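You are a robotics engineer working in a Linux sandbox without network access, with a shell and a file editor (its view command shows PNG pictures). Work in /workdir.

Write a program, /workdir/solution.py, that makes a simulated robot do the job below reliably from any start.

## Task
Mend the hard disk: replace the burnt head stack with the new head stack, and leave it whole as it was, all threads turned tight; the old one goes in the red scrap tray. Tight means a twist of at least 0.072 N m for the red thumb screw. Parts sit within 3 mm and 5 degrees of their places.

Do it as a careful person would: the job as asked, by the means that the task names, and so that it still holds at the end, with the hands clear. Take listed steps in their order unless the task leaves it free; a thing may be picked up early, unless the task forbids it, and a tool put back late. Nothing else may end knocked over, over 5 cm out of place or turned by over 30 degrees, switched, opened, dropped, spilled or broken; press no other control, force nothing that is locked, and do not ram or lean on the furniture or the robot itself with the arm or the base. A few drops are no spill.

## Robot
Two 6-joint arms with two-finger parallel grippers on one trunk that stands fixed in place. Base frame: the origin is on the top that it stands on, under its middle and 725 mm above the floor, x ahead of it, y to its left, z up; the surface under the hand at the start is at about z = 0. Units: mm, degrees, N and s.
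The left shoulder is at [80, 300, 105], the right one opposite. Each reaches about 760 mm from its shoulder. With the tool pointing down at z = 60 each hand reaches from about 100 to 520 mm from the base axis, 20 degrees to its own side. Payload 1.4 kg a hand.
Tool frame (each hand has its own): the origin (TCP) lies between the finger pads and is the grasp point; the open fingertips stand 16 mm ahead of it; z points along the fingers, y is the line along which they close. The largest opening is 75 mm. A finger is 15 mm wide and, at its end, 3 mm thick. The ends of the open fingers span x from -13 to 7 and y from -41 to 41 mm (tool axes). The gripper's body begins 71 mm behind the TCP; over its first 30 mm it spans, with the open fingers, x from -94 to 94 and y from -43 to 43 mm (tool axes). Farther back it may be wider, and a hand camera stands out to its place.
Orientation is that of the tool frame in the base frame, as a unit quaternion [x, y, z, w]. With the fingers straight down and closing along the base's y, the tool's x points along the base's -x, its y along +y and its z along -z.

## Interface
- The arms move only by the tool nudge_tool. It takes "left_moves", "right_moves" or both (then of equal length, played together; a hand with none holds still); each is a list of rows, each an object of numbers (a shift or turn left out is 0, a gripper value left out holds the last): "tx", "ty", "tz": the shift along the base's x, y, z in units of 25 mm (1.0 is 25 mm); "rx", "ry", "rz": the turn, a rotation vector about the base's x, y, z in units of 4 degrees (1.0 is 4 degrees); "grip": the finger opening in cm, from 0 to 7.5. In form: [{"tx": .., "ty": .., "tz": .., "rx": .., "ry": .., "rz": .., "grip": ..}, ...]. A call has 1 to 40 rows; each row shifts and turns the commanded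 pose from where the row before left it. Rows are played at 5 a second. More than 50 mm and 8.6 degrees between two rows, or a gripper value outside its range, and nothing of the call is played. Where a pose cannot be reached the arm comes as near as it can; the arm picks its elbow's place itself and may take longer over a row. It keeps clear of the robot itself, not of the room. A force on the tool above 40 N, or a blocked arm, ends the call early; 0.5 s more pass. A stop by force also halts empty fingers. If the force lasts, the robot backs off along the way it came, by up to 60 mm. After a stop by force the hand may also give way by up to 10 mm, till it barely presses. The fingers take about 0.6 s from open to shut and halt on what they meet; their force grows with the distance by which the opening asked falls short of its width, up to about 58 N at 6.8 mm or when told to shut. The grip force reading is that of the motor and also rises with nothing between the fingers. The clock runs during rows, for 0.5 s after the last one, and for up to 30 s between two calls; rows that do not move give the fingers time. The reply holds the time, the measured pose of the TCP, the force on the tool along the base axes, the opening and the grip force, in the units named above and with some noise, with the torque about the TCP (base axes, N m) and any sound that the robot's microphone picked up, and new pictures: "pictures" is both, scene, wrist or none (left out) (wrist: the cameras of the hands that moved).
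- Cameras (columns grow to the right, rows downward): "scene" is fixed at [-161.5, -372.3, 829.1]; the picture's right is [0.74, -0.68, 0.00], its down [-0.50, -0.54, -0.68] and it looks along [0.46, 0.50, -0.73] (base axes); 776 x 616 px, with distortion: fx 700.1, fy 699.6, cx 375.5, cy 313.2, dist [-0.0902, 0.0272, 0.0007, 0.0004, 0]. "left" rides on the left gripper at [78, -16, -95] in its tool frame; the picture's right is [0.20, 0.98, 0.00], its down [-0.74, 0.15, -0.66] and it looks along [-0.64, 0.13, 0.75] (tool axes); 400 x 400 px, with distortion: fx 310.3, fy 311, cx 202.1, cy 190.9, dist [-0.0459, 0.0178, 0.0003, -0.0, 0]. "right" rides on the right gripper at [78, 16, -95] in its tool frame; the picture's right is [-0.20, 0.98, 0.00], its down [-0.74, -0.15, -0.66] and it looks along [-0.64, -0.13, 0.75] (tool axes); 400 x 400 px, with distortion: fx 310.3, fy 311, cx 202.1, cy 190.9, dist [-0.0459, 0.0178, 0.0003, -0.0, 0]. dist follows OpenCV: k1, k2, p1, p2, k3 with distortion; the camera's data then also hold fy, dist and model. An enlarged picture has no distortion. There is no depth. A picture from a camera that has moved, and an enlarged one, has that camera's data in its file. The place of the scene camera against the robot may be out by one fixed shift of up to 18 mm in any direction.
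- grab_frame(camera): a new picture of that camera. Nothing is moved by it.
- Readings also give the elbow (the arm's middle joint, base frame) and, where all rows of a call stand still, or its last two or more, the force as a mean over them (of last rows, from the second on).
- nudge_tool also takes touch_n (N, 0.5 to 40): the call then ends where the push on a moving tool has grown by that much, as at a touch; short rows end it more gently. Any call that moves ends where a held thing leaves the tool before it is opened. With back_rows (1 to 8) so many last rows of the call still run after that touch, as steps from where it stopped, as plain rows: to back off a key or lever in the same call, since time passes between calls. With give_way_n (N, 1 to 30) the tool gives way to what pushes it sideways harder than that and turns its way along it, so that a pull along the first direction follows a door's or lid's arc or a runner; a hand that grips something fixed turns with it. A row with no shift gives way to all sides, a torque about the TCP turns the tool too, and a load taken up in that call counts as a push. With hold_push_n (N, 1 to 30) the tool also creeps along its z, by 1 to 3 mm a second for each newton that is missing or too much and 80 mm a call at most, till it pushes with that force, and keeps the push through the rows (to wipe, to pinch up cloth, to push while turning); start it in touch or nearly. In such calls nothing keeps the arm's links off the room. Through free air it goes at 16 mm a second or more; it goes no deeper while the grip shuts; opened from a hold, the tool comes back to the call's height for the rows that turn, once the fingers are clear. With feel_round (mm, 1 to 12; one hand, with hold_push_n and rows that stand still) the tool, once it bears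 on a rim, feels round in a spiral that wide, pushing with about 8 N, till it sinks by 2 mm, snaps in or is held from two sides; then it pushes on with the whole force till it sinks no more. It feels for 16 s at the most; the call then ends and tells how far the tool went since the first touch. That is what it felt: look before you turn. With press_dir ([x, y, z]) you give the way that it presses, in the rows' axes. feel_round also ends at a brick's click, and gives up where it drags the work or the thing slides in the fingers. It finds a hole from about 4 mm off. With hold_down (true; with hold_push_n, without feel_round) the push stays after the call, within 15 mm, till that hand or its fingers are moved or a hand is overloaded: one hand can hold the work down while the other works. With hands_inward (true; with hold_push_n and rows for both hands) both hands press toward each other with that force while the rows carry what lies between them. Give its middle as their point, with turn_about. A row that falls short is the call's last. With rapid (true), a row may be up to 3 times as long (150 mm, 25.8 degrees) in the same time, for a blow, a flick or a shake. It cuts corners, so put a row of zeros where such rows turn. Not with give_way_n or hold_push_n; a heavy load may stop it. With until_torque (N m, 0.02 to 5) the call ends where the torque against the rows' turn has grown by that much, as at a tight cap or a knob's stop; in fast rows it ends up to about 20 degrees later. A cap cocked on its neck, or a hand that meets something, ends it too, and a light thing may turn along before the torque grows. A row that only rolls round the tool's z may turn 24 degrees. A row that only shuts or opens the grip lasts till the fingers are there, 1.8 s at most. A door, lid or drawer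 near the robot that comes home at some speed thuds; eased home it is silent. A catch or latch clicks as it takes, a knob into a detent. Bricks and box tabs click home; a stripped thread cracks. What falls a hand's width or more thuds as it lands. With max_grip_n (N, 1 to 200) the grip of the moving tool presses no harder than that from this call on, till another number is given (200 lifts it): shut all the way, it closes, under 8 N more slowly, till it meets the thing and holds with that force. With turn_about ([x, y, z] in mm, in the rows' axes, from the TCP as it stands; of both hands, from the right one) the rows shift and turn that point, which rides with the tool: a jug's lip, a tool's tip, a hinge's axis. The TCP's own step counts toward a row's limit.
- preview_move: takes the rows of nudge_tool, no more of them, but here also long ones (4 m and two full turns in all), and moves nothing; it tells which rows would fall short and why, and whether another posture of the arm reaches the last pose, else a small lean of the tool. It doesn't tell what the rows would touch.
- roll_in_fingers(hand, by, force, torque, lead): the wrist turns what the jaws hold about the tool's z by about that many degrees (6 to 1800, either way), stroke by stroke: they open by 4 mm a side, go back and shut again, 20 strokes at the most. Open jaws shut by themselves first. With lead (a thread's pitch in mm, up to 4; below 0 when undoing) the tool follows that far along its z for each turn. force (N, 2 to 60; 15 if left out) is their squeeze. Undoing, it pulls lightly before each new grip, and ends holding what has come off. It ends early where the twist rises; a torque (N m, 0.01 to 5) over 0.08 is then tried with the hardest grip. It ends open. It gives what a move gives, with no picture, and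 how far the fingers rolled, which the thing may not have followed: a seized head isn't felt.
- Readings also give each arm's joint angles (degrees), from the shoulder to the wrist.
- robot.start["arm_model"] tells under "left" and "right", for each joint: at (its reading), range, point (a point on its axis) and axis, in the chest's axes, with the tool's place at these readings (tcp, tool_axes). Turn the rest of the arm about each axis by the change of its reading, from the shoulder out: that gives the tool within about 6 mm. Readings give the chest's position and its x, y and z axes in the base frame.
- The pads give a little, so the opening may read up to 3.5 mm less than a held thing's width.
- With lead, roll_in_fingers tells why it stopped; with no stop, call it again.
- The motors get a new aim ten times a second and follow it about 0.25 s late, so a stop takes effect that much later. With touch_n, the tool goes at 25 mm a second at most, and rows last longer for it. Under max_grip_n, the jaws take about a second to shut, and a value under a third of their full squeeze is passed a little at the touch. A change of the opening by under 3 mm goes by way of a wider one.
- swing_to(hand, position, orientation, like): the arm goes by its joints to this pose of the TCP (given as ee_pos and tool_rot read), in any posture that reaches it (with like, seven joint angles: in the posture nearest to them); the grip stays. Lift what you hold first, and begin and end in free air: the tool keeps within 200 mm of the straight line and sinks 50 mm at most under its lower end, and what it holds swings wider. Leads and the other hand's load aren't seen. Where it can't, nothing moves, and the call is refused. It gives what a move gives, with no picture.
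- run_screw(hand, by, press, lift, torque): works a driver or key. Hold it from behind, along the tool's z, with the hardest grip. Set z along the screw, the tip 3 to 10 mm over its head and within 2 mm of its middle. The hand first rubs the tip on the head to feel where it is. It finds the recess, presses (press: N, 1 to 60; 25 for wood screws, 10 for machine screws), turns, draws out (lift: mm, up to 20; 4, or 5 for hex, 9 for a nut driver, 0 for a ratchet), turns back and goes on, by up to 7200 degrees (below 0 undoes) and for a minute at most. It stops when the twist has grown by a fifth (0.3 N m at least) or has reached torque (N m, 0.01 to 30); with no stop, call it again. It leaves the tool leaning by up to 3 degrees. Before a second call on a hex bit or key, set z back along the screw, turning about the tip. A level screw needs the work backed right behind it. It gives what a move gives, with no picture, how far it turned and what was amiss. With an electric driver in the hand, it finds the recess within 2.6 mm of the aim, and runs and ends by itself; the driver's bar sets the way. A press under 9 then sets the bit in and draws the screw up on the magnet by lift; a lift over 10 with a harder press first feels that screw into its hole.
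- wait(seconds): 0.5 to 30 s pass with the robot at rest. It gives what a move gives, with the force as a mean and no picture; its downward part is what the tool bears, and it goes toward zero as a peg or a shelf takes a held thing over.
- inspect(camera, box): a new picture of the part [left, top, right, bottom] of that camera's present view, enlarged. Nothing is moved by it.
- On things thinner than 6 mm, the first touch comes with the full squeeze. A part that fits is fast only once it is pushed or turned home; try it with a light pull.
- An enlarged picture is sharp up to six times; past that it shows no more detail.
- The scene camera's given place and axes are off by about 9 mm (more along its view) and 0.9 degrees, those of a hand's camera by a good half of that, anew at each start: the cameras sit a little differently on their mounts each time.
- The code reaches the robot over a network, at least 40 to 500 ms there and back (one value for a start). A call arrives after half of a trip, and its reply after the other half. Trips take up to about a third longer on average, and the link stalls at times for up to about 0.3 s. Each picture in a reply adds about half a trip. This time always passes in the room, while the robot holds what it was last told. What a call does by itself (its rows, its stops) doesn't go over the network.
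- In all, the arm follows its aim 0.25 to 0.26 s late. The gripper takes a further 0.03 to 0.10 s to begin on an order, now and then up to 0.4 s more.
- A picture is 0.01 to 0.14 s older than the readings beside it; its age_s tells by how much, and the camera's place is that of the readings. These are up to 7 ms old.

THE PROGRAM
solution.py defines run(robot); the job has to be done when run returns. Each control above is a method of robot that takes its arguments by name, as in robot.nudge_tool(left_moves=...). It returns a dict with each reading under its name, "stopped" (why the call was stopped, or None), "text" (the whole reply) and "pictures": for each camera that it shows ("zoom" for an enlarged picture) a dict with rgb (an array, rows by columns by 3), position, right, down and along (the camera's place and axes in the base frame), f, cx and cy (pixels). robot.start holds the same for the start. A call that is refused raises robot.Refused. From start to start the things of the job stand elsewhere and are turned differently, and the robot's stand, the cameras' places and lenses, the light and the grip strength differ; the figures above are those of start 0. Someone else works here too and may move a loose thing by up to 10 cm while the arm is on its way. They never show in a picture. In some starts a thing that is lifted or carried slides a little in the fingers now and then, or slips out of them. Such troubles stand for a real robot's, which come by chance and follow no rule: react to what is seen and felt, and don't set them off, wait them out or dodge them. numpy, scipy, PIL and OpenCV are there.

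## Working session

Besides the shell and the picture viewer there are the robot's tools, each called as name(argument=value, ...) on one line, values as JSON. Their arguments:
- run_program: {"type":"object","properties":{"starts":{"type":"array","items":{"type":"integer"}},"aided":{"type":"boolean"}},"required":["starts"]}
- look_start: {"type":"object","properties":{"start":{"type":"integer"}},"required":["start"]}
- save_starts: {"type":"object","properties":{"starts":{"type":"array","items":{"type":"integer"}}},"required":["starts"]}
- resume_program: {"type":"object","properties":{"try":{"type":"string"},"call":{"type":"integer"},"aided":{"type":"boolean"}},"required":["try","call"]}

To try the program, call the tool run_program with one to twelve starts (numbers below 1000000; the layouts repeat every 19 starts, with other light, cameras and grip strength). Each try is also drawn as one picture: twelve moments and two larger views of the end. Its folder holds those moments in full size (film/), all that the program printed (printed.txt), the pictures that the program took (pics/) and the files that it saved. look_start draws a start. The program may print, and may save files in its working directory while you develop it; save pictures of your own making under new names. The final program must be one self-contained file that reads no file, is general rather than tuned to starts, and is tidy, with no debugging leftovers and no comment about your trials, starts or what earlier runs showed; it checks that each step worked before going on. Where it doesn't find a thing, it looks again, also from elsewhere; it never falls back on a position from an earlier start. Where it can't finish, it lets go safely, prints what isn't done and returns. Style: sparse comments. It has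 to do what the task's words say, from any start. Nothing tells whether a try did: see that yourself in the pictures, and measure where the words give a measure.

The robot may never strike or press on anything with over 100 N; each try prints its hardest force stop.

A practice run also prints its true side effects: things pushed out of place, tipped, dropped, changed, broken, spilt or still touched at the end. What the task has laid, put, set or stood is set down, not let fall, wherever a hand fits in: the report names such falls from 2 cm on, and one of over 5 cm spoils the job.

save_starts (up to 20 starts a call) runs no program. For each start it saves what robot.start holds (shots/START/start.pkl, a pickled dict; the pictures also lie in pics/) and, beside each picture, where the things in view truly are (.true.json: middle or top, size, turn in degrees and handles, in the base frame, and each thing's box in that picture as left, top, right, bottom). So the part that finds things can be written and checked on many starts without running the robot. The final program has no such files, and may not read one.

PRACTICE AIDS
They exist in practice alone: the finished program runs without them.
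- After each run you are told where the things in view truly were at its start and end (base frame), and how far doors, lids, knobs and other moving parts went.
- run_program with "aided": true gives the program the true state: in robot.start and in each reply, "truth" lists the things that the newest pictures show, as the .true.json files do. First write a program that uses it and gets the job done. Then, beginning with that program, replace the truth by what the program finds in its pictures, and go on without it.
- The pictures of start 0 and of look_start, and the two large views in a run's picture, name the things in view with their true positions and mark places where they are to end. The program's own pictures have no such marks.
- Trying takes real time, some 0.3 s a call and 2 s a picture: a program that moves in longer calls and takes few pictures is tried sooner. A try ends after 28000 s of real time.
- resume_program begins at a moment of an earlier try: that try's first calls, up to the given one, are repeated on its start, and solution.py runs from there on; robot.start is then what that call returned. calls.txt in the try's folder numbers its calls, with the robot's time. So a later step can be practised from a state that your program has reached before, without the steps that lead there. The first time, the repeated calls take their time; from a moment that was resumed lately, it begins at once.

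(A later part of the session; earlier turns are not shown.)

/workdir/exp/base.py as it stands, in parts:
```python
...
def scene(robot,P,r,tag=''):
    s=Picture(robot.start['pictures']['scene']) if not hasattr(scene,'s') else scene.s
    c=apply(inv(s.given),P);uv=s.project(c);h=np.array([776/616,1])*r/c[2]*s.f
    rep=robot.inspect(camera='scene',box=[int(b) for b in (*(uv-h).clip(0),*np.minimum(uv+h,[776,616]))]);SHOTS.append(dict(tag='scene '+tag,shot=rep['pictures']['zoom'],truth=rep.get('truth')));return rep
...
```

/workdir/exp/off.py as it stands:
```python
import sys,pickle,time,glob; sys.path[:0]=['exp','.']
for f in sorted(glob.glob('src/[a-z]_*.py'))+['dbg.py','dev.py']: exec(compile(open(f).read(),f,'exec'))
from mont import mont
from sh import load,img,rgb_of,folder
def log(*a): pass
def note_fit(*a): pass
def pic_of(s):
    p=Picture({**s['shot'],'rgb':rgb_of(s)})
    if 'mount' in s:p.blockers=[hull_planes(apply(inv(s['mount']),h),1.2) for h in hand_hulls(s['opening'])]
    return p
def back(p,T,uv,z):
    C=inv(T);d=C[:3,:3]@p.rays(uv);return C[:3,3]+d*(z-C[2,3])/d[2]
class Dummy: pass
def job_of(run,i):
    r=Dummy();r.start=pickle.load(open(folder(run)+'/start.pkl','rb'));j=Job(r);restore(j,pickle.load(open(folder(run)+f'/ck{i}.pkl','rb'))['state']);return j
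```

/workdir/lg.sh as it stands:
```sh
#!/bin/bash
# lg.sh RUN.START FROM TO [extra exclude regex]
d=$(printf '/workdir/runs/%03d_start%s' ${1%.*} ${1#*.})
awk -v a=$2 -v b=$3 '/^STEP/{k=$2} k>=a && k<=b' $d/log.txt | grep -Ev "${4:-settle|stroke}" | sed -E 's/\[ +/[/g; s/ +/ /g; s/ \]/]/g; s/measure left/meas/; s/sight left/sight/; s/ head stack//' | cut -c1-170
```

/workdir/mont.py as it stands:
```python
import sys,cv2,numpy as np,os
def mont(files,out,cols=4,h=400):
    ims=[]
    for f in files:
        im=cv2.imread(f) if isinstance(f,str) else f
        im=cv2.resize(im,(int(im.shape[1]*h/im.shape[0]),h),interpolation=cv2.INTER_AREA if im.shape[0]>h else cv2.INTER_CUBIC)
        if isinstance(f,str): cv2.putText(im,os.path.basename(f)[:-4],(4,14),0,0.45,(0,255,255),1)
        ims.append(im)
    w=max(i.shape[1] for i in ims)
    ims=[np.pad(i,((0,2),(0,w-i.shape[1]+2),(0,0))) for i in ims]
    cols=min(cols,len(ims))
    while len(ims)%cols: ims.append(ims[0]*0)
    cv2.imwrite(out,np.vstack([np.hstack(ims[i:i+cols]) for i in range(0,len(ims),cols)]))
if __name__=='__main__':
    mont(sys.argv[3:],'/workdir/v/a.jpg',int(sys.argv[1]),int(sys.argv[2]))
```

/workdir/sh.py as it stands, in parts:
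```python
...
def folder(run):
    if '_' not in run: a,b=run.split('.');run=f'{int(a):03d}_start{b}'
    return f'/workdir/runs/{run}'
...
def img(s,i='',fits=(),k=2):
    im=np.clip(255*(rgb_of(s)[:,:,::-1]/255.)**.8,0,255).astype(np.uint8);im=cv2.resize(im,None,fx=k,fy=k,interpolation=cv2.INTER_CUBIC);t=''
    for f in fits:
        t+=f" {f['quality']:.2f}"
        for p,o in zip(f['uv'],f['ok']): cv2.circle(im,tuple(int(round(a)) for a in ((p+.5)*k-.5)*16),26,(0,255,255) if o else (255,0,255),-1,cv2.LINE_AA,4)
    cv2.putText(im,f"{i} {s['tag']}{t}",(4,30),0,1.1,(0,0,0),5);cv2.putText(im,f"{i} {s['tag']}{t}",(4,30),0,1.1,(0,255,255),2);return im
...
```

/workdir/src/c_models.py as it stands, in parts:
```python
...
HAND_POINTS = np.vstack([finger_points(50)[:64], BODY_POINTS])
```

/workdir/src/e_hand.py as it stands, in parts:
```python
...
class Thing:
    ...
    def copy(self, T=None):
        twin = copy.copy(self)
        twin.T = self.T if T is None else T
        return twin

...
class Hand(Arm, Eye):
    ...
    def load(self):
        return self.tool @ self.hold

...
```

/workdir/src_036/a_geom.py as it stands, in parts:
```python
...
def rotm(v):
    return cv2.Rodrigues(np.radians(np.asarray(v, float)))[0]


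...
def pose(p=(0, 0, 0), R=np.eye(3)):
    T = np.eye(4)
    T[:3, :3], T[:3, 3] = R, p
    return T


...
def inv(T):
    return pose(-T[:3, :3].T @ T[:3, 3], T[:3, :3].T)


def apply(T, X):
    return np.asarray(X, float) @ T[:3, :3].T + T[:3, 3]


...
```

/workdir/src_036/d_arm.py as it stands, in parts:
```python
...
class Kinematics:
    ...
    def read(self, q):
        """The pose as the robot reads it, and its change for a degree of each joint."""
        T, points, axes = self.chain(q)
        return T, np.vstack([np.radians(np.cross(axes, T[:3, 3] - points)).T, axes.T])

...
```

```bash
cd /workdir && cat src/c_models.py; ./lg.sh 40.228 0 1 | head -50
```

```text
# ---------------------------------------------------------------- the shapes of the things

TIP = 15.8
PAD = np.array([0, 0, 10.0])  # the point between the fingers that takes a thing's grip point
POSTS = [(-66, 43.5), (66, -43.5), (-66, -43.5), (66, 43.5)]
PLATE = rect(-7.85, 7.85, -20.8, 20.8, 4.75)
HOLDER_HOLES = [-48, -16, 16, 48]
COVER_SEAT = flat_pose(0, 0, 13.5)
STACK_SEAT = flat_pose(-40, -8, 15, 69)
MAGNET_SEAT = STACK_SEAT @ flat_pose(-20, 0, 3)
PARKED = flat_pose(0, 0.2, 0, 0.55)  # a head stack on its pivot, with the heads in the ramp
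SCREW_HOME, THREAD, PITCH = 23.0, 3.02, 0.5
HEAD = 16.0  # how far above its tip a screw is held
LYING, UPENDED = pose([HEAD, 0, 7.3], rotm([0, -90, 0])), pose([0, 0, 21.6], rotm([0, 180, 0]))


def fingers(opening, kind):
    shape = Shape()
    for k in (-1, 1):
        end = rect(-5.8, 5.8, *sorted(k * (opening / 2 + np.array([0, 2.9]))))
        knee = rect(-29.1, 5.8, *sorted(k * (opening / 2 + np.array([0.5, 7.7]))))
        shape.prism("finger", knee, -11, TIP, kind, step=1, foot=0, top=end)
    return shape


def hand_hulls(opening):
    hulls = [[[x, y, z] for z in (-68, -100) for x in (-94, 20) for y in (-44, 44)]]
    for k in (-1, 1):
        rings = [[[x, k * (opening / 2 + y), z] for x in xs for y in (0, thick)]
                 for xs, thick, z in (((-5.8, 5.8), 2.9, TIP), ((-29.1, 5.8), 7.7, -11), ((-82, 7), 34, -71))]
        hulls += [rings[0] + rings[1], rings[1] + rings[2]]
    return np.array(hulls, float)


def finger_points(opening):
    hulls = hand_hulls(opening)[1::2]
    return np.vstack([hulls[:, :4] + s * (hulls[:, 4:] - hulls[:, :4]) for s in np.linspace(0, 1.6, 12)]).reshape(-1, 3)


def cradle():
    shape = Shape().prism("cradle", rect(-78.9, 78.9, -56.15, 56.15), 0, 11.1, BLUE, step=3)
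    shape.prism("tab", rect(-11, 11, -69, 69), 0, 3)
    for y in (-63.4, 63.4):
        shape.prism("bolt", circle(2.95, 0, y, 12), 3.8, 3.8, LIGHT)
    return shape


def cover():
    shape = Shape().prism("cover", rect(-73.3, 73.3, -50.6, 50.6), -0.3, 17.3, -GREEN, step=2.5, foot=LIGHT, side=0)
    shape.prism("label", rect(-62.06, -24.56, -33.06, 33.06), 17.3, 17.3, LIGHT)
    shape.prism("stripe", rect(-24.56, -18.06, -33.06, 33.06), 17.3, 17.3, RED)
    for x, y in POSTS:
        shape.prism("hole", circle(2.4, x, y, 12), 17.4, 17.4, -LIGHT)
    shape.prism("knob", circle(9), 19.1, 34.4, GREEN, foot=0)
    return shape.prism("flange", circle(12.95), 17.3, 19.1, GREEN)


def body():
    shape = Shape().prism("rim", rect(-73.3, 73.3, -50.6, 50.6), 5, 13.2)
    for x, y in POSTS:
        shape.prism("post", circle(4.5, x, y), 14, 25.5, side=ANY).prism("post", circle(3.66, x, y, 16), 28.5, 28.5, ANY)
        shape.prism("post", circle(1.76, x, y, 12), 28.5, 28.5, -LIGHT)
    shape.prism("floor", rect(-69.45, 69.45, -47, 47), 13.9, 13.9, LIGHT, step=4)
    shape.prism("socket", rect(-66.3, -53.7, 8.2, 31.8, 1), 13.9, 19.2, -LIGHT)
    shape.prism("socket", rect(-64.55, -55.45, 11.9, 28.1), 19.2, 19.2, -BLUE, step=1.5)
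    shape.prism("platter", circle(47.5, 21, 0, 96), 18, 23.8, ANY, ANY, step=4, foot=0, side=0)
    shape.prism("spindle", circle(16, 21), 25.2, 25.2, ANY)
    bay = Shape().prism("washer", circle(6.97), -0.07, -0.07, ANY)
    bay.prism("pivot", circle(2.05, n=24), 0, 9, side=ANY, step=1.5).prism("pivot", circle(1.27, n=12), 10.84, 10.84, ANY)
    bay.prism("yoke", rect(-27.9, -12.1, -20.9, 20.9, 4.75), -1, 2.67, ANY, foot=0, side=0)
    for k in (-1, 1):
        bay.prism("ramp", rect(45.1, 52, 4 * k - 1.45, 4 * k + 1.45), -1.1, 11.1, -BLUE, step=1.5)
        bay.prism("pin", circle(1.57, -20, 16.6 * k, 24), 3, 6.5, side=ANY, step=1)
    return shape.plus(bay, STACK_SEAT)


def stack(wire):
    """The origin is the foot of its bore, and x points to the heads."""
    shape = Shape().prism("hub", circle(7.53), 0, 12.75, ANY, ANY)
    shape.prism("bore", circle(2.14, n=16), 12.75, 12.75, -LIGHT)
    shape.prism("arms", wedge(5, 4.91, 51.82, 0.93), 2.28, 10.75, ANY, side=0, step=2)
    shape.prism("coil", wedge(-26.59, 10.36, -6, 4.69), 6.94, 7.61, ANY, side=0, step=2)
    shape.prism("wire", wedge(-24.91, 8.16, -10.15, 4.03), 7.61, 7.61, wire, step=1.3)
    return shape.prism("wire", wedge(-21.56, 3.96, -14.21, 1.72), 7.61, 7.61, -wire, step=1.3)


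def magnet():
    shape = Shape().prism("plate", PLATE, 6.08, 10.36, ANY, ANY, step=1.5, foot=0, side=0)
    shape.prism("underside", PLATE * [0.97, 0.988], 6.08, 6.08, ANY, step=1.5)
    for y in (-16.55, 16.55):
        shape.prism("dot", circle(1.44, 0, y, 16), 10.6, 10.6, -LIGHT).prism("hole", circle(1.85, 0, y, 16), -0.1, -0.1, -LIGHT)
        shape.prism("boss", circle(3.88, 0, y, 24), -0.1, 6.08, foot=ANY, side=ANY, step=1.5)
    return shape


def screw():
    """The origin is its tip."""
    shape = Shape().prism("head", circle(7.32, n=64), 11.35, 21, RED, ANY, side=0, top=circle(7.12, n=64))
    shape.prism("head", circle(7.12, n=64), 21, 21.6, RED, ANY, foot=0, side=0, top=circle(6.46, n=64))
    shape.prism("collar", circle(4.8), 8, 11.35, foot=RED)
    return shape.prism("shaft", circle(1.5), 0.35, 8, foot=ANY, side=ANY, step=0.8)


def holder():
    shape = Shape().prism("bar", rect(-64, 64, -13, 13, 3), 0, 11.8, LIGHT, LIGHT, step=3, foot=0, side=0)
    for x in HOLDER_HOLES:
        shape.prism("hole", circle(2.1, x, 0, 16), 12, 12, -LIGHT)
    return shape


def stand():
    shape = Shape().prism("plate", rect(-70, 70, -25, 25, 4), 0, 6, LIGHT, LIGHT, step=3, foot=0, side=0)
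    for x in (-40, 40):
        shape.prism("collar", circle(6.5, x, n=12), 6, 12).prism("peg", circle(2, x, n=8), 12, 23)
    return shape


def tray():
    return Shape().prism("tray", rect(-64, 64, -49, 49, 5), 0, 24, RED, step=3, foot=-GREEN, side=0, top=rect(-65, 65, -50, 50, 5))


# The robot's own posts as x, y, radius and height, with the room that the arms leave round them.
TRUNK = np.array([[0, 0, 44, 2000], [0, 0, 70, 110], [60, 300, 90, 190], [60, -300, 90, 190]], float)
BODY_POINTS = np.array([[x, y, -80] for x in np.linspace(-94, 10, 5) for y in (-43, 0, 43)]
                       + [[x, y, -86] for x in (50, 86) for y in (-22, 22)]
                       + [[1.57 * z - 12, s * z, z] for z in range(-53, -20, 6) for s in np.linspace(-0.65, 0.65, 7)])
HAND_POINTS = np.vstack([finger_points(50)[:64], BODY_POINTS])


STEP 0 find the disk calls 0 clock 0.0 #-1
mount left [-1.63 -1.8 -8.91 0.13 0.01 0.33] 0.97 #1
rest left [19, 11, 7, 3, 2] #1
mount right [1.53 2.87 -0.16 -0.19 -0.09 -0.23] 0.98 #3
rest right [0, 0, 0, 0, 0] #3
 spot disk [(0.78, [263.0, 2.0]), (0.49, [273.0, 2.0]), (0.3, [354.0, 155.0]), (0.28, [220.0, 2.0]), (0.28, [174.0, 6.0])] #9
 measure scene disk 0.86 480 [-3.41 2.04 2.59 -0.36 0.17 0.3] #10
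 spot screw holder [(0.99, [288.0, 169.0]), (0.66, [288.0, 137.0]), (0.66, [288.0, 203.0]), (0.52, [255.0, 369.0]), (0.49, [288.0, 105.0])] #10
 measure scene screw holder 1.0 176 [0.2 -0.78 -0.73 0.15 0.15 0.27] #11
 spot tray [(0.99, [393.0, 165.0]), (0.5, [390.0, 185.0]), (0.5, [232.0, 1.0]), (0.48, [393.0, 139.0]), (0.44, [422.0, 174.0])] #11
 measure scene tray 0.97 149 [0.15 -0.51 -2.23 1.54 0.65 -0.26] #12
 spot stand [(1.0, [207.0, 169.0]), (0.72, [207.0, 133.0]), (0.68, [309.0, 164.0]), (0.66, [207.0, 182.0]), (0.64, [270.0, 20.0])] #12
 measure scene stand 1.0 132 [-0.29 -0.35 0.08 0.08 0.13 0.28] #13
 spot new [(0.95, [101.0, 59.0]), (0.73, [99.0, 88.0]), (0.69, [206.0, 56.0]), (0.56, [334.0, 185.0]), (0.55, [335.0, 172.0])] #13
 measure scene new 0.95 197 [0.59 1.79 -1.15 -1.1 0.07 1.62] #14
 meas disk 0.75 358 [-1.29 -10.05 -1.04 -1.49 0.24 3.7] #15
 sight 0.9 354 [-1.38 0.39 -0.7 -1.36 0.39 3.79] #16
 sight 0.72 268 [1.21 0.5 -0.89 0.34 -0.11 -0.11] #17
 sight 0.93 370 [0.78 0.08 0.5 -0.19 0.06 0.17] #18
STEP 1 lay the new ready calls 27 clock None #18
 meas new 0.99 205 [-0.59 -1.19 2.31 0.71 0.12 0.07] #19
ways 10 [0.3, 0.31, 0.41, 0.51, 0.55] #19
place right [-2.5 0. 12.3 0. 0. 180.] to [195. -105.] 159.3 0.0 #20
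 sight right 0.81 297 [0.34 -0.25 -2.94 -1.22 2.28 1.84] #21
 sight right 0.74 277 [0.99 1.33 -0.49 0.16 -0.9 0.08] #22
 sight right 0.78 253 [-1.92 0.53 -0.42 -0.05 0.32 0.45] #23
 measure right new 0.32 37 [-11.86 -6.11 6.13 6.46 -18.65 5.74] #24
FAIL lay the new ready the new head stack is not seen where it was #24
 meas new 0.0 0 [-2.04 8.16 1.31 -0.08 -0. 1.27] #25
 spot new [(0.99, [75.0, -38.0]), (0.68, [100.0, -25.0]), (0.67, [68.0, -9.0]), (0.5, [104.0, -21.0]), (0.39, [185.0, 46.0])] #26
 meas new 0.96 198 [-0.3 -0.63 1.38 -1. -0.44 -0.96] #27
ways 0 [] #27
FAIL lay the new ready no hand can move the new head stack to a free spot #28
 meas new 0.95 198 [-0.75 -0.9 2.45 0.5 -0.09 0.49] #29
ways 0 [] #29
FAIL lay the new ready no hand can move the new head stack to a free spot #30
 meas new 0.95 198 [0.21 0.58 2.21 0.46 -0.15 0.08] #31
ways 0 [] #31
FAIL lay the new ready no hand can move the new head stack to a free spot #32
 meas new 0.94 196 [0.18 -0.2 2.45 0.49 -0.09 -0.1] #33
ways 0 [] #33
FAIL lay the new ready no hand can move the new head stack to a free spot #34
 meas new 0.96 199 [-0.4 -0.09 2.31 0.4 -0.03 0.02] #35
ways 0 [] #35
FAIL lay the new ready no hand can move the new head stack to a free spot #36
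 meas new 0.95 197 [0.42 -0.2 2.3 0.41 -0.12 -0.] #37
ways 0 [] #37
FAIL lay the new ready no hand can move the new head stack to a free spot #38
 meas new 0.95 197 [0.07 0.03 2.19 0.45 -0.06 0.06] #39
ways 0 [] #39
```

View /workdir/runs/040_start228/film.png

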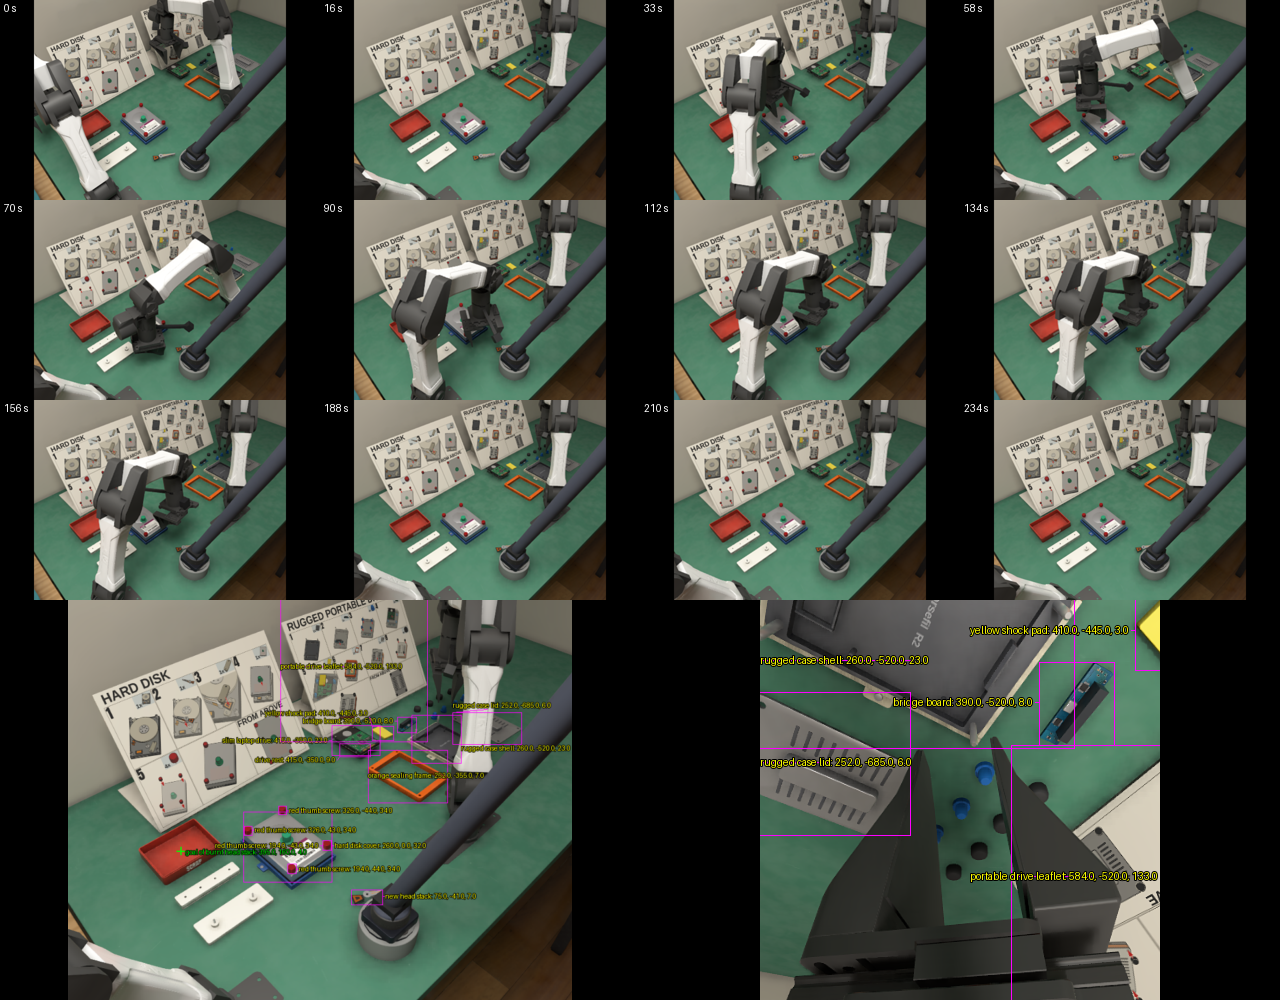

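View /workdir/runs/040_start234/film.png

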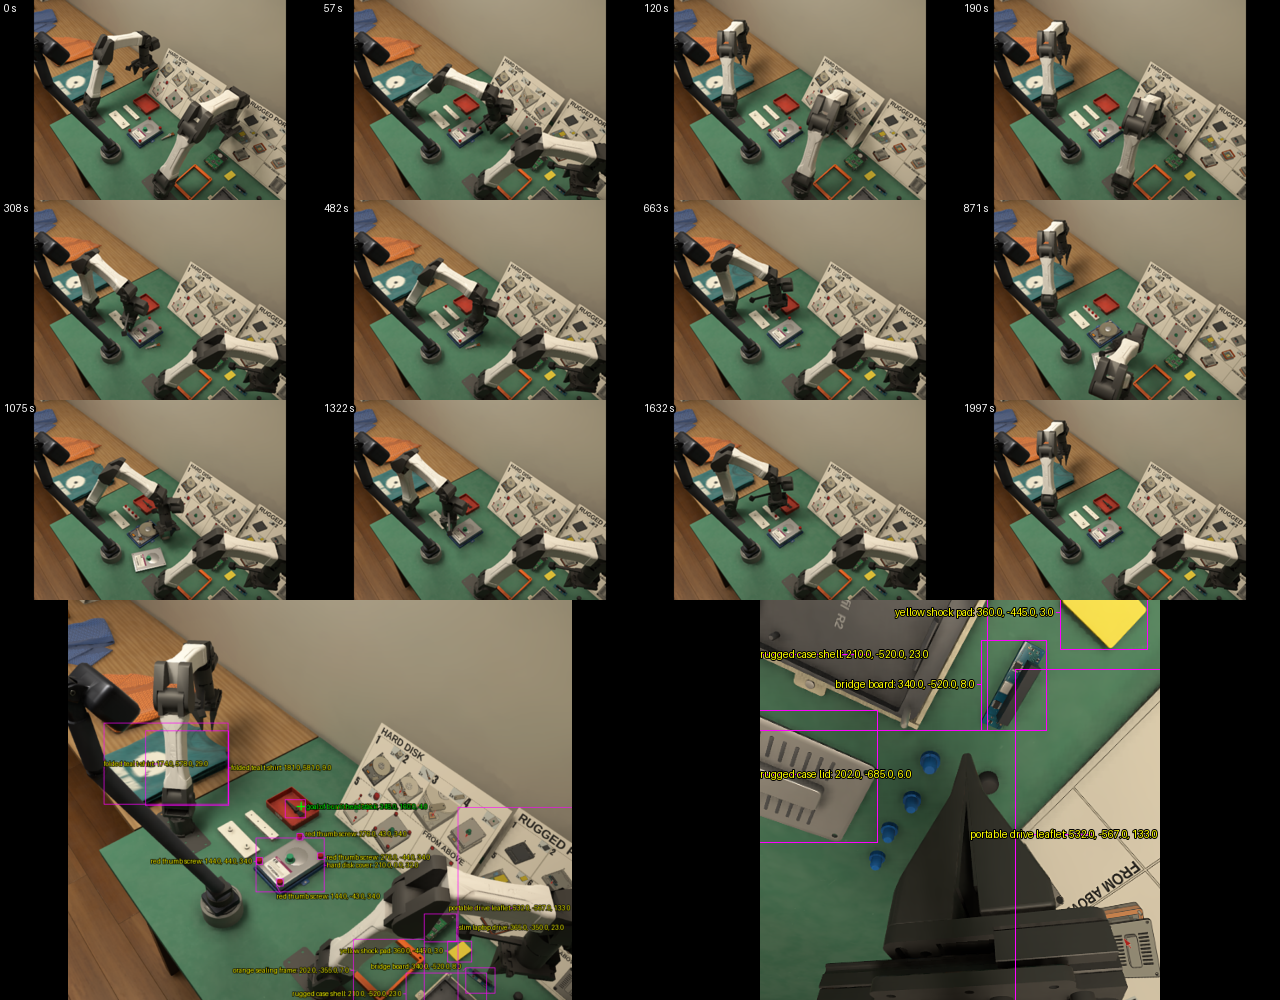

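```bash
cd /workdir && ./lg.sh 40.234 0 1 | head -70; grep -i "stop\|heard" runs/040_start234/log.txt | head
```

```text
STEP 0 find the disk calls 0 clock 0.0 #-1
mount left [-3.28 -1.85 -1.3 0.15 -0.21 -0.17] 0.96 #1
rest left [0, 0, 0, 0, 0] #1
mount right [-2.71 -0.64 -11.54 -0.06 -0.33 -0.34] 0.99 #3
rest right [6, 0, 0, 0, 0] #3
 spot disk [(0.84, [199.0, 13.0]), (0.35, [156.0, 13.0]), (0.33, [290.0, 166.0]), (0.29, [231.0, 13.0]), (0.29, [46.0, 389.0])] #9
 measure scene disk 0.85 476 [4.85 8.08 -14.79 0.05 0.94 0.49] #10
 spot screw holder [(1.0, [232.0, 187.0]), (0.98, [232.0, 186.0]), (0.67, [232.0, 219.0]), (0.66, [232.0, 156.0]), (0.45, [425.0, -95.0])] #10
 measure scene screw holder 1.0 176 [0.12 0.68 0.3 0.12 0.29 0.55] #11
 spot tray [(1.0, [335.0, 180.0]), (1.0, [338.0, 182.0]), (0.53, [335.0, 154.0]), (0.53, [479.0, -111.0]), (0.51, [338.0, 208.0])] #11
 measure scene tray 0.97 149 [9.86 -8.18 -10.78 -0.63 0.71 -0.01] #12
 spot stand [(1.0, [152.0, 188.0]), (1.0, [150.0, 188.0]), (0.78, [487.0, -113.0]), (0.65, [152.0, 214.0]), (0.64, [207.0, 5.0])] #12
 measure scene stand 1.0 132 [-1.75 1.8 1.84 -0.13 -0.24 0.54] #13
 spot new [(0.91, [294.0, -72.0]), (0.67, [130.0, -10.0]), (0.66, [312.0, -94.0]), (0.65, [151.0, -32.0]), (0.58, [320.0, -58.0])] #13
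 measure scene new 0.95 197 [-0.53 -0.6 -1.03 0.44 0.12 0.95] #14
 meas disk 0.75 361 [3.61 -16.03 -1.27 0.21 2.64 -2.46] #15
 sight 0.87 343 [1.09 -0.51 -0.84 0.25 2.51 -2.69] #16
 sight 0.75 244 [-2.01 0.68 -0.84 0.58 0.23 -0.01] #17
 sight 0.81 308 [0.35 1.47 -0.09 -0.17 0.03 0.47] #18
STEP 1 lay the new ready calls 25 clock None #18
 meas new 0.97 199 [1.68 -1.15 0.05 -0.67 -0.57 -0.4] #19
ways 45 [0.09, 0.27, 0.28, 0.3, 0.31] #19
place left [0. 0. 12. 18.82 -0. 179.01] to [330. 30.] 69.49 0.0 #20
 meas new 0.0 0 [-0.1 1.49 -0.03 -0.01 0.01 0.29] #21
FAIL lay the new ready the new head stack is not seen where it was #21
 meas new 0.29 53 [-11.76 16.09 29.38 -12.21 -5.92 -15.68] #22
 spot new [(0.39, [343.0, -147.0]), (0.38, [378.0, -153.0]), (0.35, [327.0, -130.0]), (0.26, [284.0, -49.0]), (0.25, [292.0, -9.0])] #23
 meas new 0.36 49 [-7.26 -4.4 0.19 -0.76 0.87 -15.03] #24
 meas new 0.41 31 [0.86 4.17 1. 8.49 -0.95 4.77] #25
 meas new 0.27 48 [-1.68 11.09 4.54 0.67 0.67 -10.4] #26
 spot new [(0.94, [375.0, -150.0]), (0.66, [133.0, -26.0]), (0.65, [155.0, -48.0]), (0.64, [154.0, -48.0]), (0.61, [393.0, -170.0])] #32
 measure scene new 0.97 200 [-1.15 -1.14 -1.29 0.32 0.09 -0.12] #33
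 meas new 0.87 174 [0.03 -4.89 1.08 -0.7 -0.53 -0.24] #34
ways 32 [0.3, 0.31, 0.39, 0.41, 0.51] #34
place right [0. 0. 12. 0. 0. 180.] to [195. -90.] 159.49 0.0 #35
 sight right 0.68 273 [10.38 -3.37 -1.49 -0.73 -1.82 2.5] #36
 sight right 0.69 277 [-1.22 1.01 1.11 -0.07 -0.27 -0.04] #37
 sight right 0.72 250 [-2.33 1.6 -0.55 -0.12 0.12 0.39] #38
 measure right new 0.98 201 [1.4 4.26 -1.47 0.2 -0.23 0.28] #39
 measure right new 0.94 194 [-0.31 1.58 -0.98 0.16 -0.14 -0.12] #40
 measure right new 0.95 193 [-0.11 0.27 -0.5 0.08 -0.03 -0.09] #41
 close new 15.0 0.0 39.4 [2.19 -0.99 23.93] #41
FAIL lay the new ready the fingers did not close on the new head stack #41
 meas new 0.88 159 [-0.33 -4.43 1.99 -0.55 0.09 0.33] #42
ways 32 [0.3, 0.31, 0.39, 0.41, 0.51] #42
place right [0. 0. 12. 18.82 -0. 179.01] to [195. -90.] 159.49 0.0 #43
 measure right new 0.94 191 [0.32 3.83 -0.96 0.23 -0.28 -0.3] #44
 measure right new 0.94 182 [0.3 0.44 -0.84 0.19 -0.11 -0.04] #45
 measure right new 0.89 164 [-0.14 -0.87 0.57 0.02 0.25 0.13] #46
 close new 15.0 13.8 39.6 [0.24 1.15 11.14] #46
 hold new 0.89 108 [0.38 1.11 -0.32 0.35 -0.35 0.03] 13.8 #47
 hold new 0.96 117 [-0.08 0.09 -0.08 0.24 0.14 -0.04] 13.8 #48
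 down [2.41 1.52 0.35] #48
 measure right new 0.94 189 [-0.01 0.11 0.27 -0.21 0.08 0.05] #49
 meas new 0.93 190 [-1.65 -0.19 -0.75 -0.02 -0.03 0.13] #50
   *** heard: pop #124
   *** heard: snap #160
```

```bash
cd /workdir && ls runs/040_start234/film; cat sh.py; python3 - <<'E'
from PIL import Image
import glob
fs=sorted(glob.glob('/workdir/runs/040_start234/film/*'))[:6]
ims=[Image.open(f).convert('RGB') for f in fs];print(ims[0].size)
w,h=ims[0].size
M=Image.new('RGB',(w*3,h*2))
for i,m in enumerate(ims):M.paste(m,((i%3)*w,(i//3)*h))
M.resize((1600,int(1600*2*h/3/w))).save('v/a.jpg',quality=85)
E
```

```text
00_0s.png
01_57s.png
02_120s.png
03_190s.png
04_308s.png
05_482s.png
06_663s.png
07_871s.png
08_1075s.png
09_1322s.png
10_1632s.png
11_1997s.png
import pickle,sys,cv2,glob,numpy as np
from mont import mont
def folder(run):
    if '_' not in run: a,b=run.split('.');run=f'{int(a):03d}_start{b}'
    return f'/workdir/runs/{run}'
def load(run): return pickle.load(open(folder(run)+'/rec.pkl','rb'))
def rgb_of(s): return cv2.imdecode(s['jpg'],1)[:,:,::-1] if 'jpg' in s else s['shot']['rgb']
def img(s,i='',fits=(),k=2):
    im=np.clip(255*(rgb_of(s)[:,:,::-1]/255.)**.8,0,255).astype(np.uint8);im=cv2.resize(im,None,fx=k,fy=k,interpolation=cv2.INTER_CUBIC);t=''
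    for f in fits:
        t+=f" {f['quality']:.2f}"
        for p,o in zip(f['uv'],f['ok']): cv2.circle(im,tuple(int(round(a)) for a in ((p+.5)*k-.5)*16),26,(0,255,255) if o else (255,0,255),-1,cv2.LINE_AA,4)
    cv2.putText(im,f"{i} {s['tag']}{t}",(4,30),0,1.1,(0,0,0),5);cv2.putText(im,f"{i} {s['tag']}{t}",(4,30),0,1.1,(0,255,255),2);return im
if __name__=='__main__':
    # sh.py cols h  RUN.START idx... [RUN.START idx...]  (suffix p = plain)
    out=[]
    for a in sys.argv[3:]:
        if '.' in a or '_' in a: D=load(a);S=D['shots'];r=a.split('.')[-1];continue
        plain=a.endswith('p');a=a.rstrip('p')
        idx=list(range(len(S)))[slice(*[int(x) if x else None for x in a.split(':')])] if ':' in a else [int(a)%len(S)]
        out+=[img(S[i],f'{r}#{i}',[f for f in D.get('fits',[]) if f['n']==i and not plain]) for i in idx]
    mont(out,'/workdir/v/a.jpg',int(sys.argv[1]),int(sys.argv[2]))
(640, 400)
```

View /workdir/v/a.jpg

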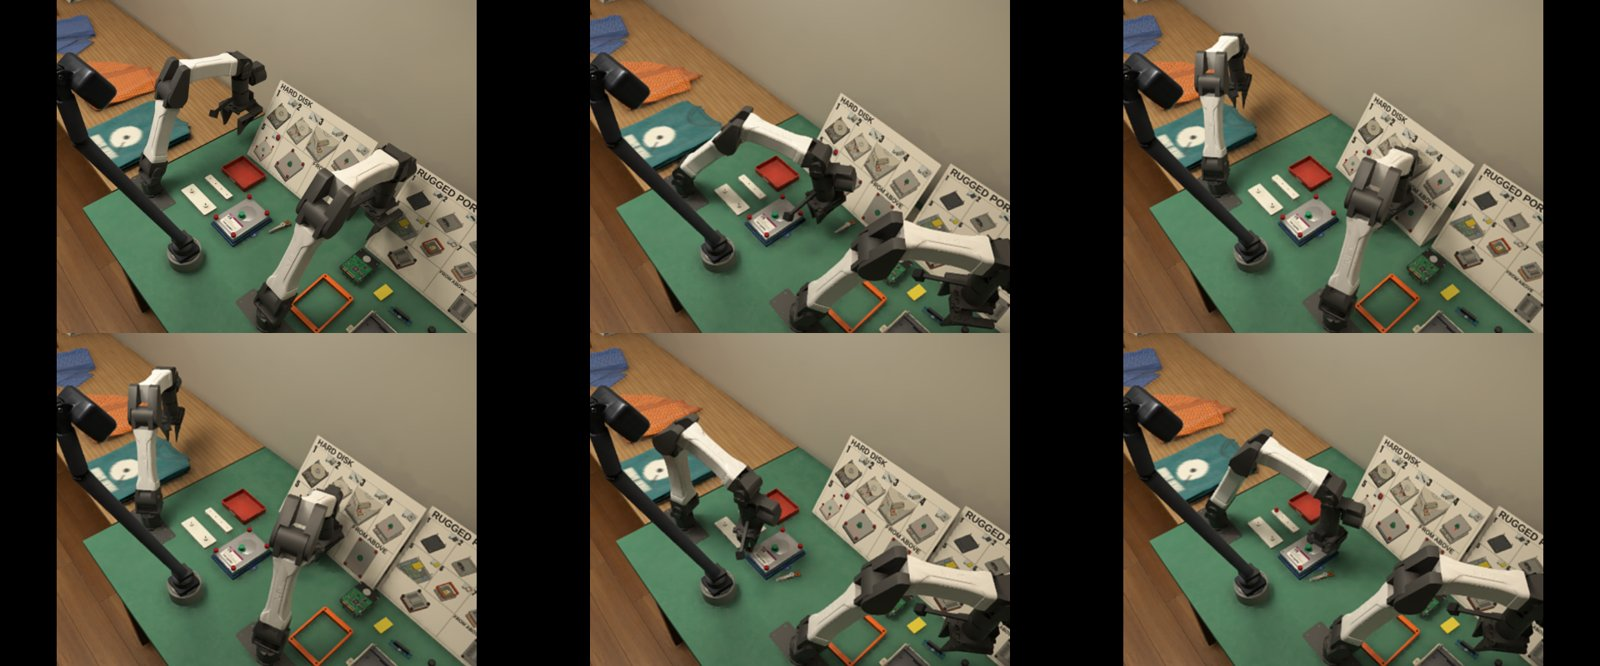

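```bash
cd /workdir && python3 - <<'E'
exec(open('exp/off.py').read())
D=load('40.234');S=D['shots']
print([(i,s['tag']) for i,s in enumerate(S) if 'mount' not in s][:60])
st=pickle.load(open(folder('40.234')+'/start.pkl','rb'))
ims=[st['pictures']['scene']['rgb'][:,:,::-1].copy()]+[img(S[i],i) for i in (20,35,43)]
mont(ims,'v/a.jpg',2,600)
E
```

```text
[(4, ''), (5, ''), (6, ''), (7, ''), (8, ''), (9, ''), (10, ''), (11, ''), (12, ''), (13, ''), (14, ''), (20, ''), (27, ''), (28, ''), (29, ''), (30, ''), (31, ''), (32, ''), (33, ''), (35, ''), (43, ''), (111, ''), (118, '')]
```

View /workdir/v/a.jpg

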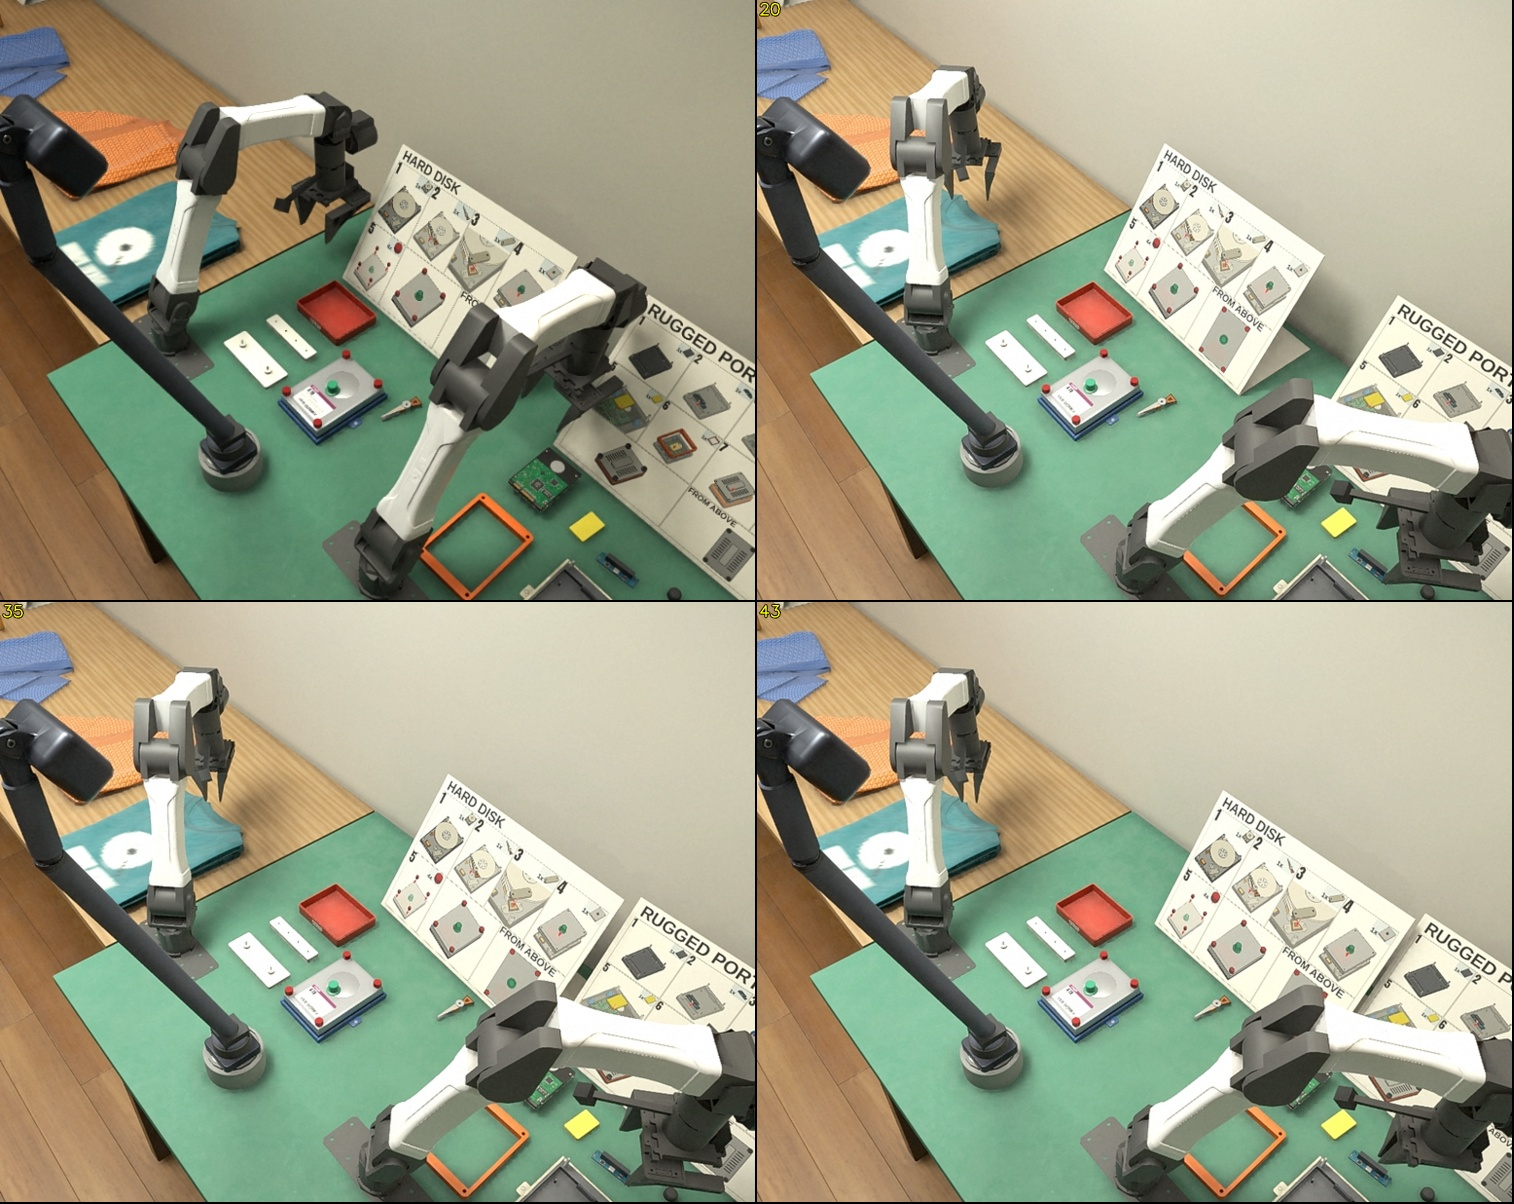

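```bash
cd /workdir && sed -n 1,28p dev.py; python3 - <<'E'
exec(open('exp/off.py').read())
D=load('40.234');S=D['shots'];job=job_of('40.234',1)
p=pic_of(S[20]);k=p.size[0]/755;print(p.size)
C=inv(job.scene.camera)
for n,uv,z in (('tl',(1165-757,143),266),('tr',(1323-757,254),266),('bl',(1104-757,269),0),('br',(1237-757,393),0),('foot',(1310-757,349),0)): print(n,back(p,C,np.array(uv)*k,z).round())
for n,uv,z in (('tl35',(447,774-601),266),('bl35',(381,903-601),0),('tl43',(1224-757,790-601),266),('bl43',(1155-757,919-601),0)): print(n,back(p,C,np.array(uv)*k,z).round())
R=D['rec']
print(type(R[30]), R[30] if not isinstance(R[30],dict) else R[30].keys())
E
sed -n 25,75p runs/040_start234/calls.txt | cut -c1-100
```

```text
import pickle,traceback,time,os
np.set_printoptions(precision=2,suppress=True,linewidth=220)
DEV=dict(resume=None,stop=None,only=None);REC=[];SHOTS=[];FITS=[];_f=[]
def log(*a):
    if not _f:_f.append(open('log.txt','w'))
    print(*[round(float(x),2) if isinstance(x,(float,np.floating)) else x for x in a],f'#{len(SHOTS)-1}',file=_f[0],flush=True)
class Rec:
    def __init__(s,r): s.r=r;s.start=r.start;s.Refused=r.Refused;s.last=r.start
    def __getattr__(s,k):
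        fn=getattr(s.r,k)
        def call(**kw):
            t=time.time();out=fn(**kw);REC.append((k,kw,{**{a:b for a,b in out.items() if a!='pictures'},'real':time.time()-t}));s.last=out
            if k=='inspect':
                z=out['pictures']['zoom'];SHOTS.append(dict(side=kw['camera'],shot={a:b for a,b in z.items() if a!='rgb'},jpg=cv2.imencode('.jpg',np.asarray(z['rgb'],np.uint8)[:,:,::-1],[1,96,cv2.IMWRITE_JPEG_SAMPLING_FACTOR,cv2.IMWRITE_JPEG_SAMPLING_FACTOR_444])[1],truth=out.get('truth'),call=len(REC),tag=''))
            for l in out['text'].split('\n'):
                if l.startswith('heard'):log('   ***',l)
            if out.get('stopped') and 'torque' not in out['stopped']:log('   *** stopped',out['stopped'])
            return out
        return call
def truth(name,rep=None): return [o for o in ((rep or SHOTS[-1]).get('truth') or []) if o['name']==name and 'centre' in o]
def note_pic(eye,pic):
    pic.n=len(SHOTS)-1;SHOTS[-1].update(cam=eye.camera,**{k:getattr(eye,k) for k in('mount','opening','q','hold') if hasattr(eye,k)},held=getattr(getattr(eye,'held',None),'name',None))
def note_fit(fit,pics,T):
    p=pics[0];keep,uv,n,kind,_=fit.shape.edges(p,fit.T);ok=np.zeros(0,bool)
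    if len(keep): off,sc=find_edges(p,uv,n,kind,3);ok=(sc>.2)&(abs(off)<1.5)
    FITS.append(dict(n=p.n,names=sorted(set(fit.shape.names)),guess=T,T=fit.T,uv=uv.astype(np.float32),ok=ok,quality=fit.quality))
[776 616]
tl [591. 249. 266.]
tr [ 571. -167.  266.]
bl [446. 263.   0.]
br [ 424. -156.    0.]
foot [ 614. -170.    0.]
tl35 [579. 125. 266.]
bl35 [437. 139.   0.]
tl43 [572.  66. 266.]
bl43 [434.  83.   0.]
<class 'tuple'> ('nudge_tool', {'left_moves': [{'grip': 2.3}]}, {'stopped': None, 'text': "clock: 50.3\nleft_ee_pos: [303.4, 533.9, 112.8]\nleft_tool_rot: [-0.388, 0.921, -0.009, -0.003]\nleft_wrist_force: [-1.8, -1.5, -1.1]\nleft_mean force: [-1.38, -0.75, -1.44]\nleft_ft_torque: [0.04, -0.04, 0.02]\nleft_opening: 23.0\nleft_grasp_force: 0.0\nleft_joint angles: [-44.4, 25.2, 0.0, 76.6, 78.9, 89.2, 1.2]\nleft_elbow: [154.9, 393.0, 344.0]\nright_ee_pos: [301.6, -535.7, 122.8]\nright_tool_rot: [0.386, 0.923, 0.002, -0.005]\nright_wrist_force: [-0.1, 0.9, 0.1]\nright_mean force: [-0.53, 0.49, -0.28]\nright_ft_torque: [-0.02, 0.05, 0.02]\nright_opening: 75.0\nright_grasp_force: 0.0\nright_joint angles: [-44.4, 25.2, 0.0, 74.3, 81.1, 89.9, 0.9]\nright_elbow: [155.1, -393.1, 344.0]\nleft joints allow a turn about the tool's z of: [120.0, -120.0]\nchest position: [-0.1, 0.0, 105.1]\nchest axes: [[1.0, 0.0, 0.0], [0.0, 1.0, 0.0], [0.0, 0.0, 1.0]]", 'clock': 50.3, 'left_ee_pos': [303.4, 533.9, 112.8], 'left_tool_rot': [-0.388, 0.921, -0.009, -0.003], 'left_wrist_force': [-1.8, -1.5, -1.1], 'left_mean force': [-1.38, -0.75, -1.44], 'left_ft_torque': [0.04, -0.04, 0.02], 'left_opening': 23.0, 'left_grasp_force': 0.0, 'left_joint angles': [-44.4, 25.2, 0.0, 76.6, 78.9, 89.2, 1.2], 'left_elbow': [154.9, 393.0, 344.0], 'right_ee_pos': [301.6, -535.7, 122.8], 'right_tool_rot':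 [0.386, 0.923, 0.002, -0.005], 'right_wrist_force': [-0.1, 0.9, 0.1], 'right_mean force': [-0.53, 0.49, -0.28], 'right_ft_torque': [-0.02, 0.05, 0.02], 'right_opening': 75.0, 'right_grasp_force': 0.0, 'right_joint angles': [-44.4, 25.2, 0.0, 74.3, 81.1, 89.9, 0.9], 'right_elbow': [155.1, -393.1, 344.0], "left joints allow a turn about the tool's z of": [120.0, -120.0], 'chest position': [-0.1, 0.0, 105.1], 'chest axes': [[1.0, 0.0, 0.0], [0.0, 1.0, 0.0], [0.0, 0.0, 1.0]], 'real': 1.194237470626831})
25 36.6 s inspect
26 39.8 s nudge_tool
27 39.9 s inspect
28 41.9 s swing_to
29 48.2 s nudge_tool
30 48.4 s inspect
31 50.3 s nudge_tool
32 57.0 s nudge_tool
33 57.2 s inspect
34 58.6 s nudge_tool
35 61.6 s nudge_tool
36 64.3 s nudge_tool
37 64.5 s inspect
38 65.1 s inspect
39 65.9 s inspect
40 66.4 s inspect
41 66.9 s inspect
42 68.2 s swing_to
43 74.5 s nudge_tool
44 74.7 s inspect
45 75.0 s inspect
46 75.3 s inspect
47 75.6 s inspect
48 75.9 s inspect
49 76.2 s inspect
50 79.1 s inspect
51 85.3 s nudge_tool
52 85.5 s inspect
53 92.9 s nudge_tool
54 93.0 s inspect
55 100.1 s nudge_tool
56 100.3 s inspect
57 103.1 s nudge_tool
58 103.2 s inspect
59 107.2 s nudge_tool
60 107.3 s inspect
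61 108.8 s nudge_tool
62 112.8 s nudge_tool
63 113.0 s inspect
64 114.1 s swing_to
65 116.6 s nudge_tool
66 116.8 s inspect
67 118.4 s nudge_tool
68 119.9 s nudge_tool
69 121.4 s nudge_tool
70 122.9 s nudge_tool
71 124.4 s nudge_tool
72 125.9 s nudge_tool
73 127.4 s nudge_tool
74 130.5 s nudge_tool
75 130.7 s inspect
```

```bash
cd /workdir && cat > /tmp/t2.py <<'E'
exec(open('exp/off.py').read())
D=load('40.234');R=D['rec'];job=job_of('40.234',1)
def rows(i,side):
    k,kw,out=R[i];prev=R[i-1][2]
    T=pose(prev[side+'_ee_pos'],Rotation.from_quat(prev[side+'_tool_rot']).as_matrix())
    for r in kw[side+'_moves']:
        T=pose(T[:3,3]+25*np.array([r.get(a,0) for a in('tx','ty','tz')]),rotm(4*np.array([r.get(a,0) for a in('rx','ry','rz')]))@T[:3,:3]);yield T
for i in range(29,80):
    k,kw,out=R[i]
    if k!='nudge_tool':continue
    side='left' if 'left_moves' in kw else 'right'
    g=[]
    for T in rows(i,side):
        P=apply(T,np.vstack([HAND_POINTS,[[-44,0,-240]]]));d=(435+0.05*(P[:,1]-50)+0.55*P[:,2]-P[:,0]);j=d.argmin();g.append((d[j],P[j].round(),T[:3,3].round()))
    print(i+1,side,len(g),min(g,key=lambda a:a[0]),'end',out[side+'_ee_pos'],out[side+'_wrist_force'],out[side+'_joint angles'])
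E
python3 /tmp/t2.py | sed 's/np.float64//; s/array//g'; python3 sh.py 4 400 40.234 21p 22p 23p 34p 39p 40p 41p 42p
```

```text
Traceback (most recent call last):
  File "/tmp/t2.py", line 13, in <module>
    for T in rows(i,side):
             ~~~~^^^^^^^^
  File "/tmp/t2.py", line 5, in rows
    T=pose(prev[side+'_ee_pos'],Rotation.from_quat(prev[side+'_tool_rot']).as_matrix())
           ~~~~^^^^^^^^^^^^^^^^
KeyError: 'left_ee_pos'
```

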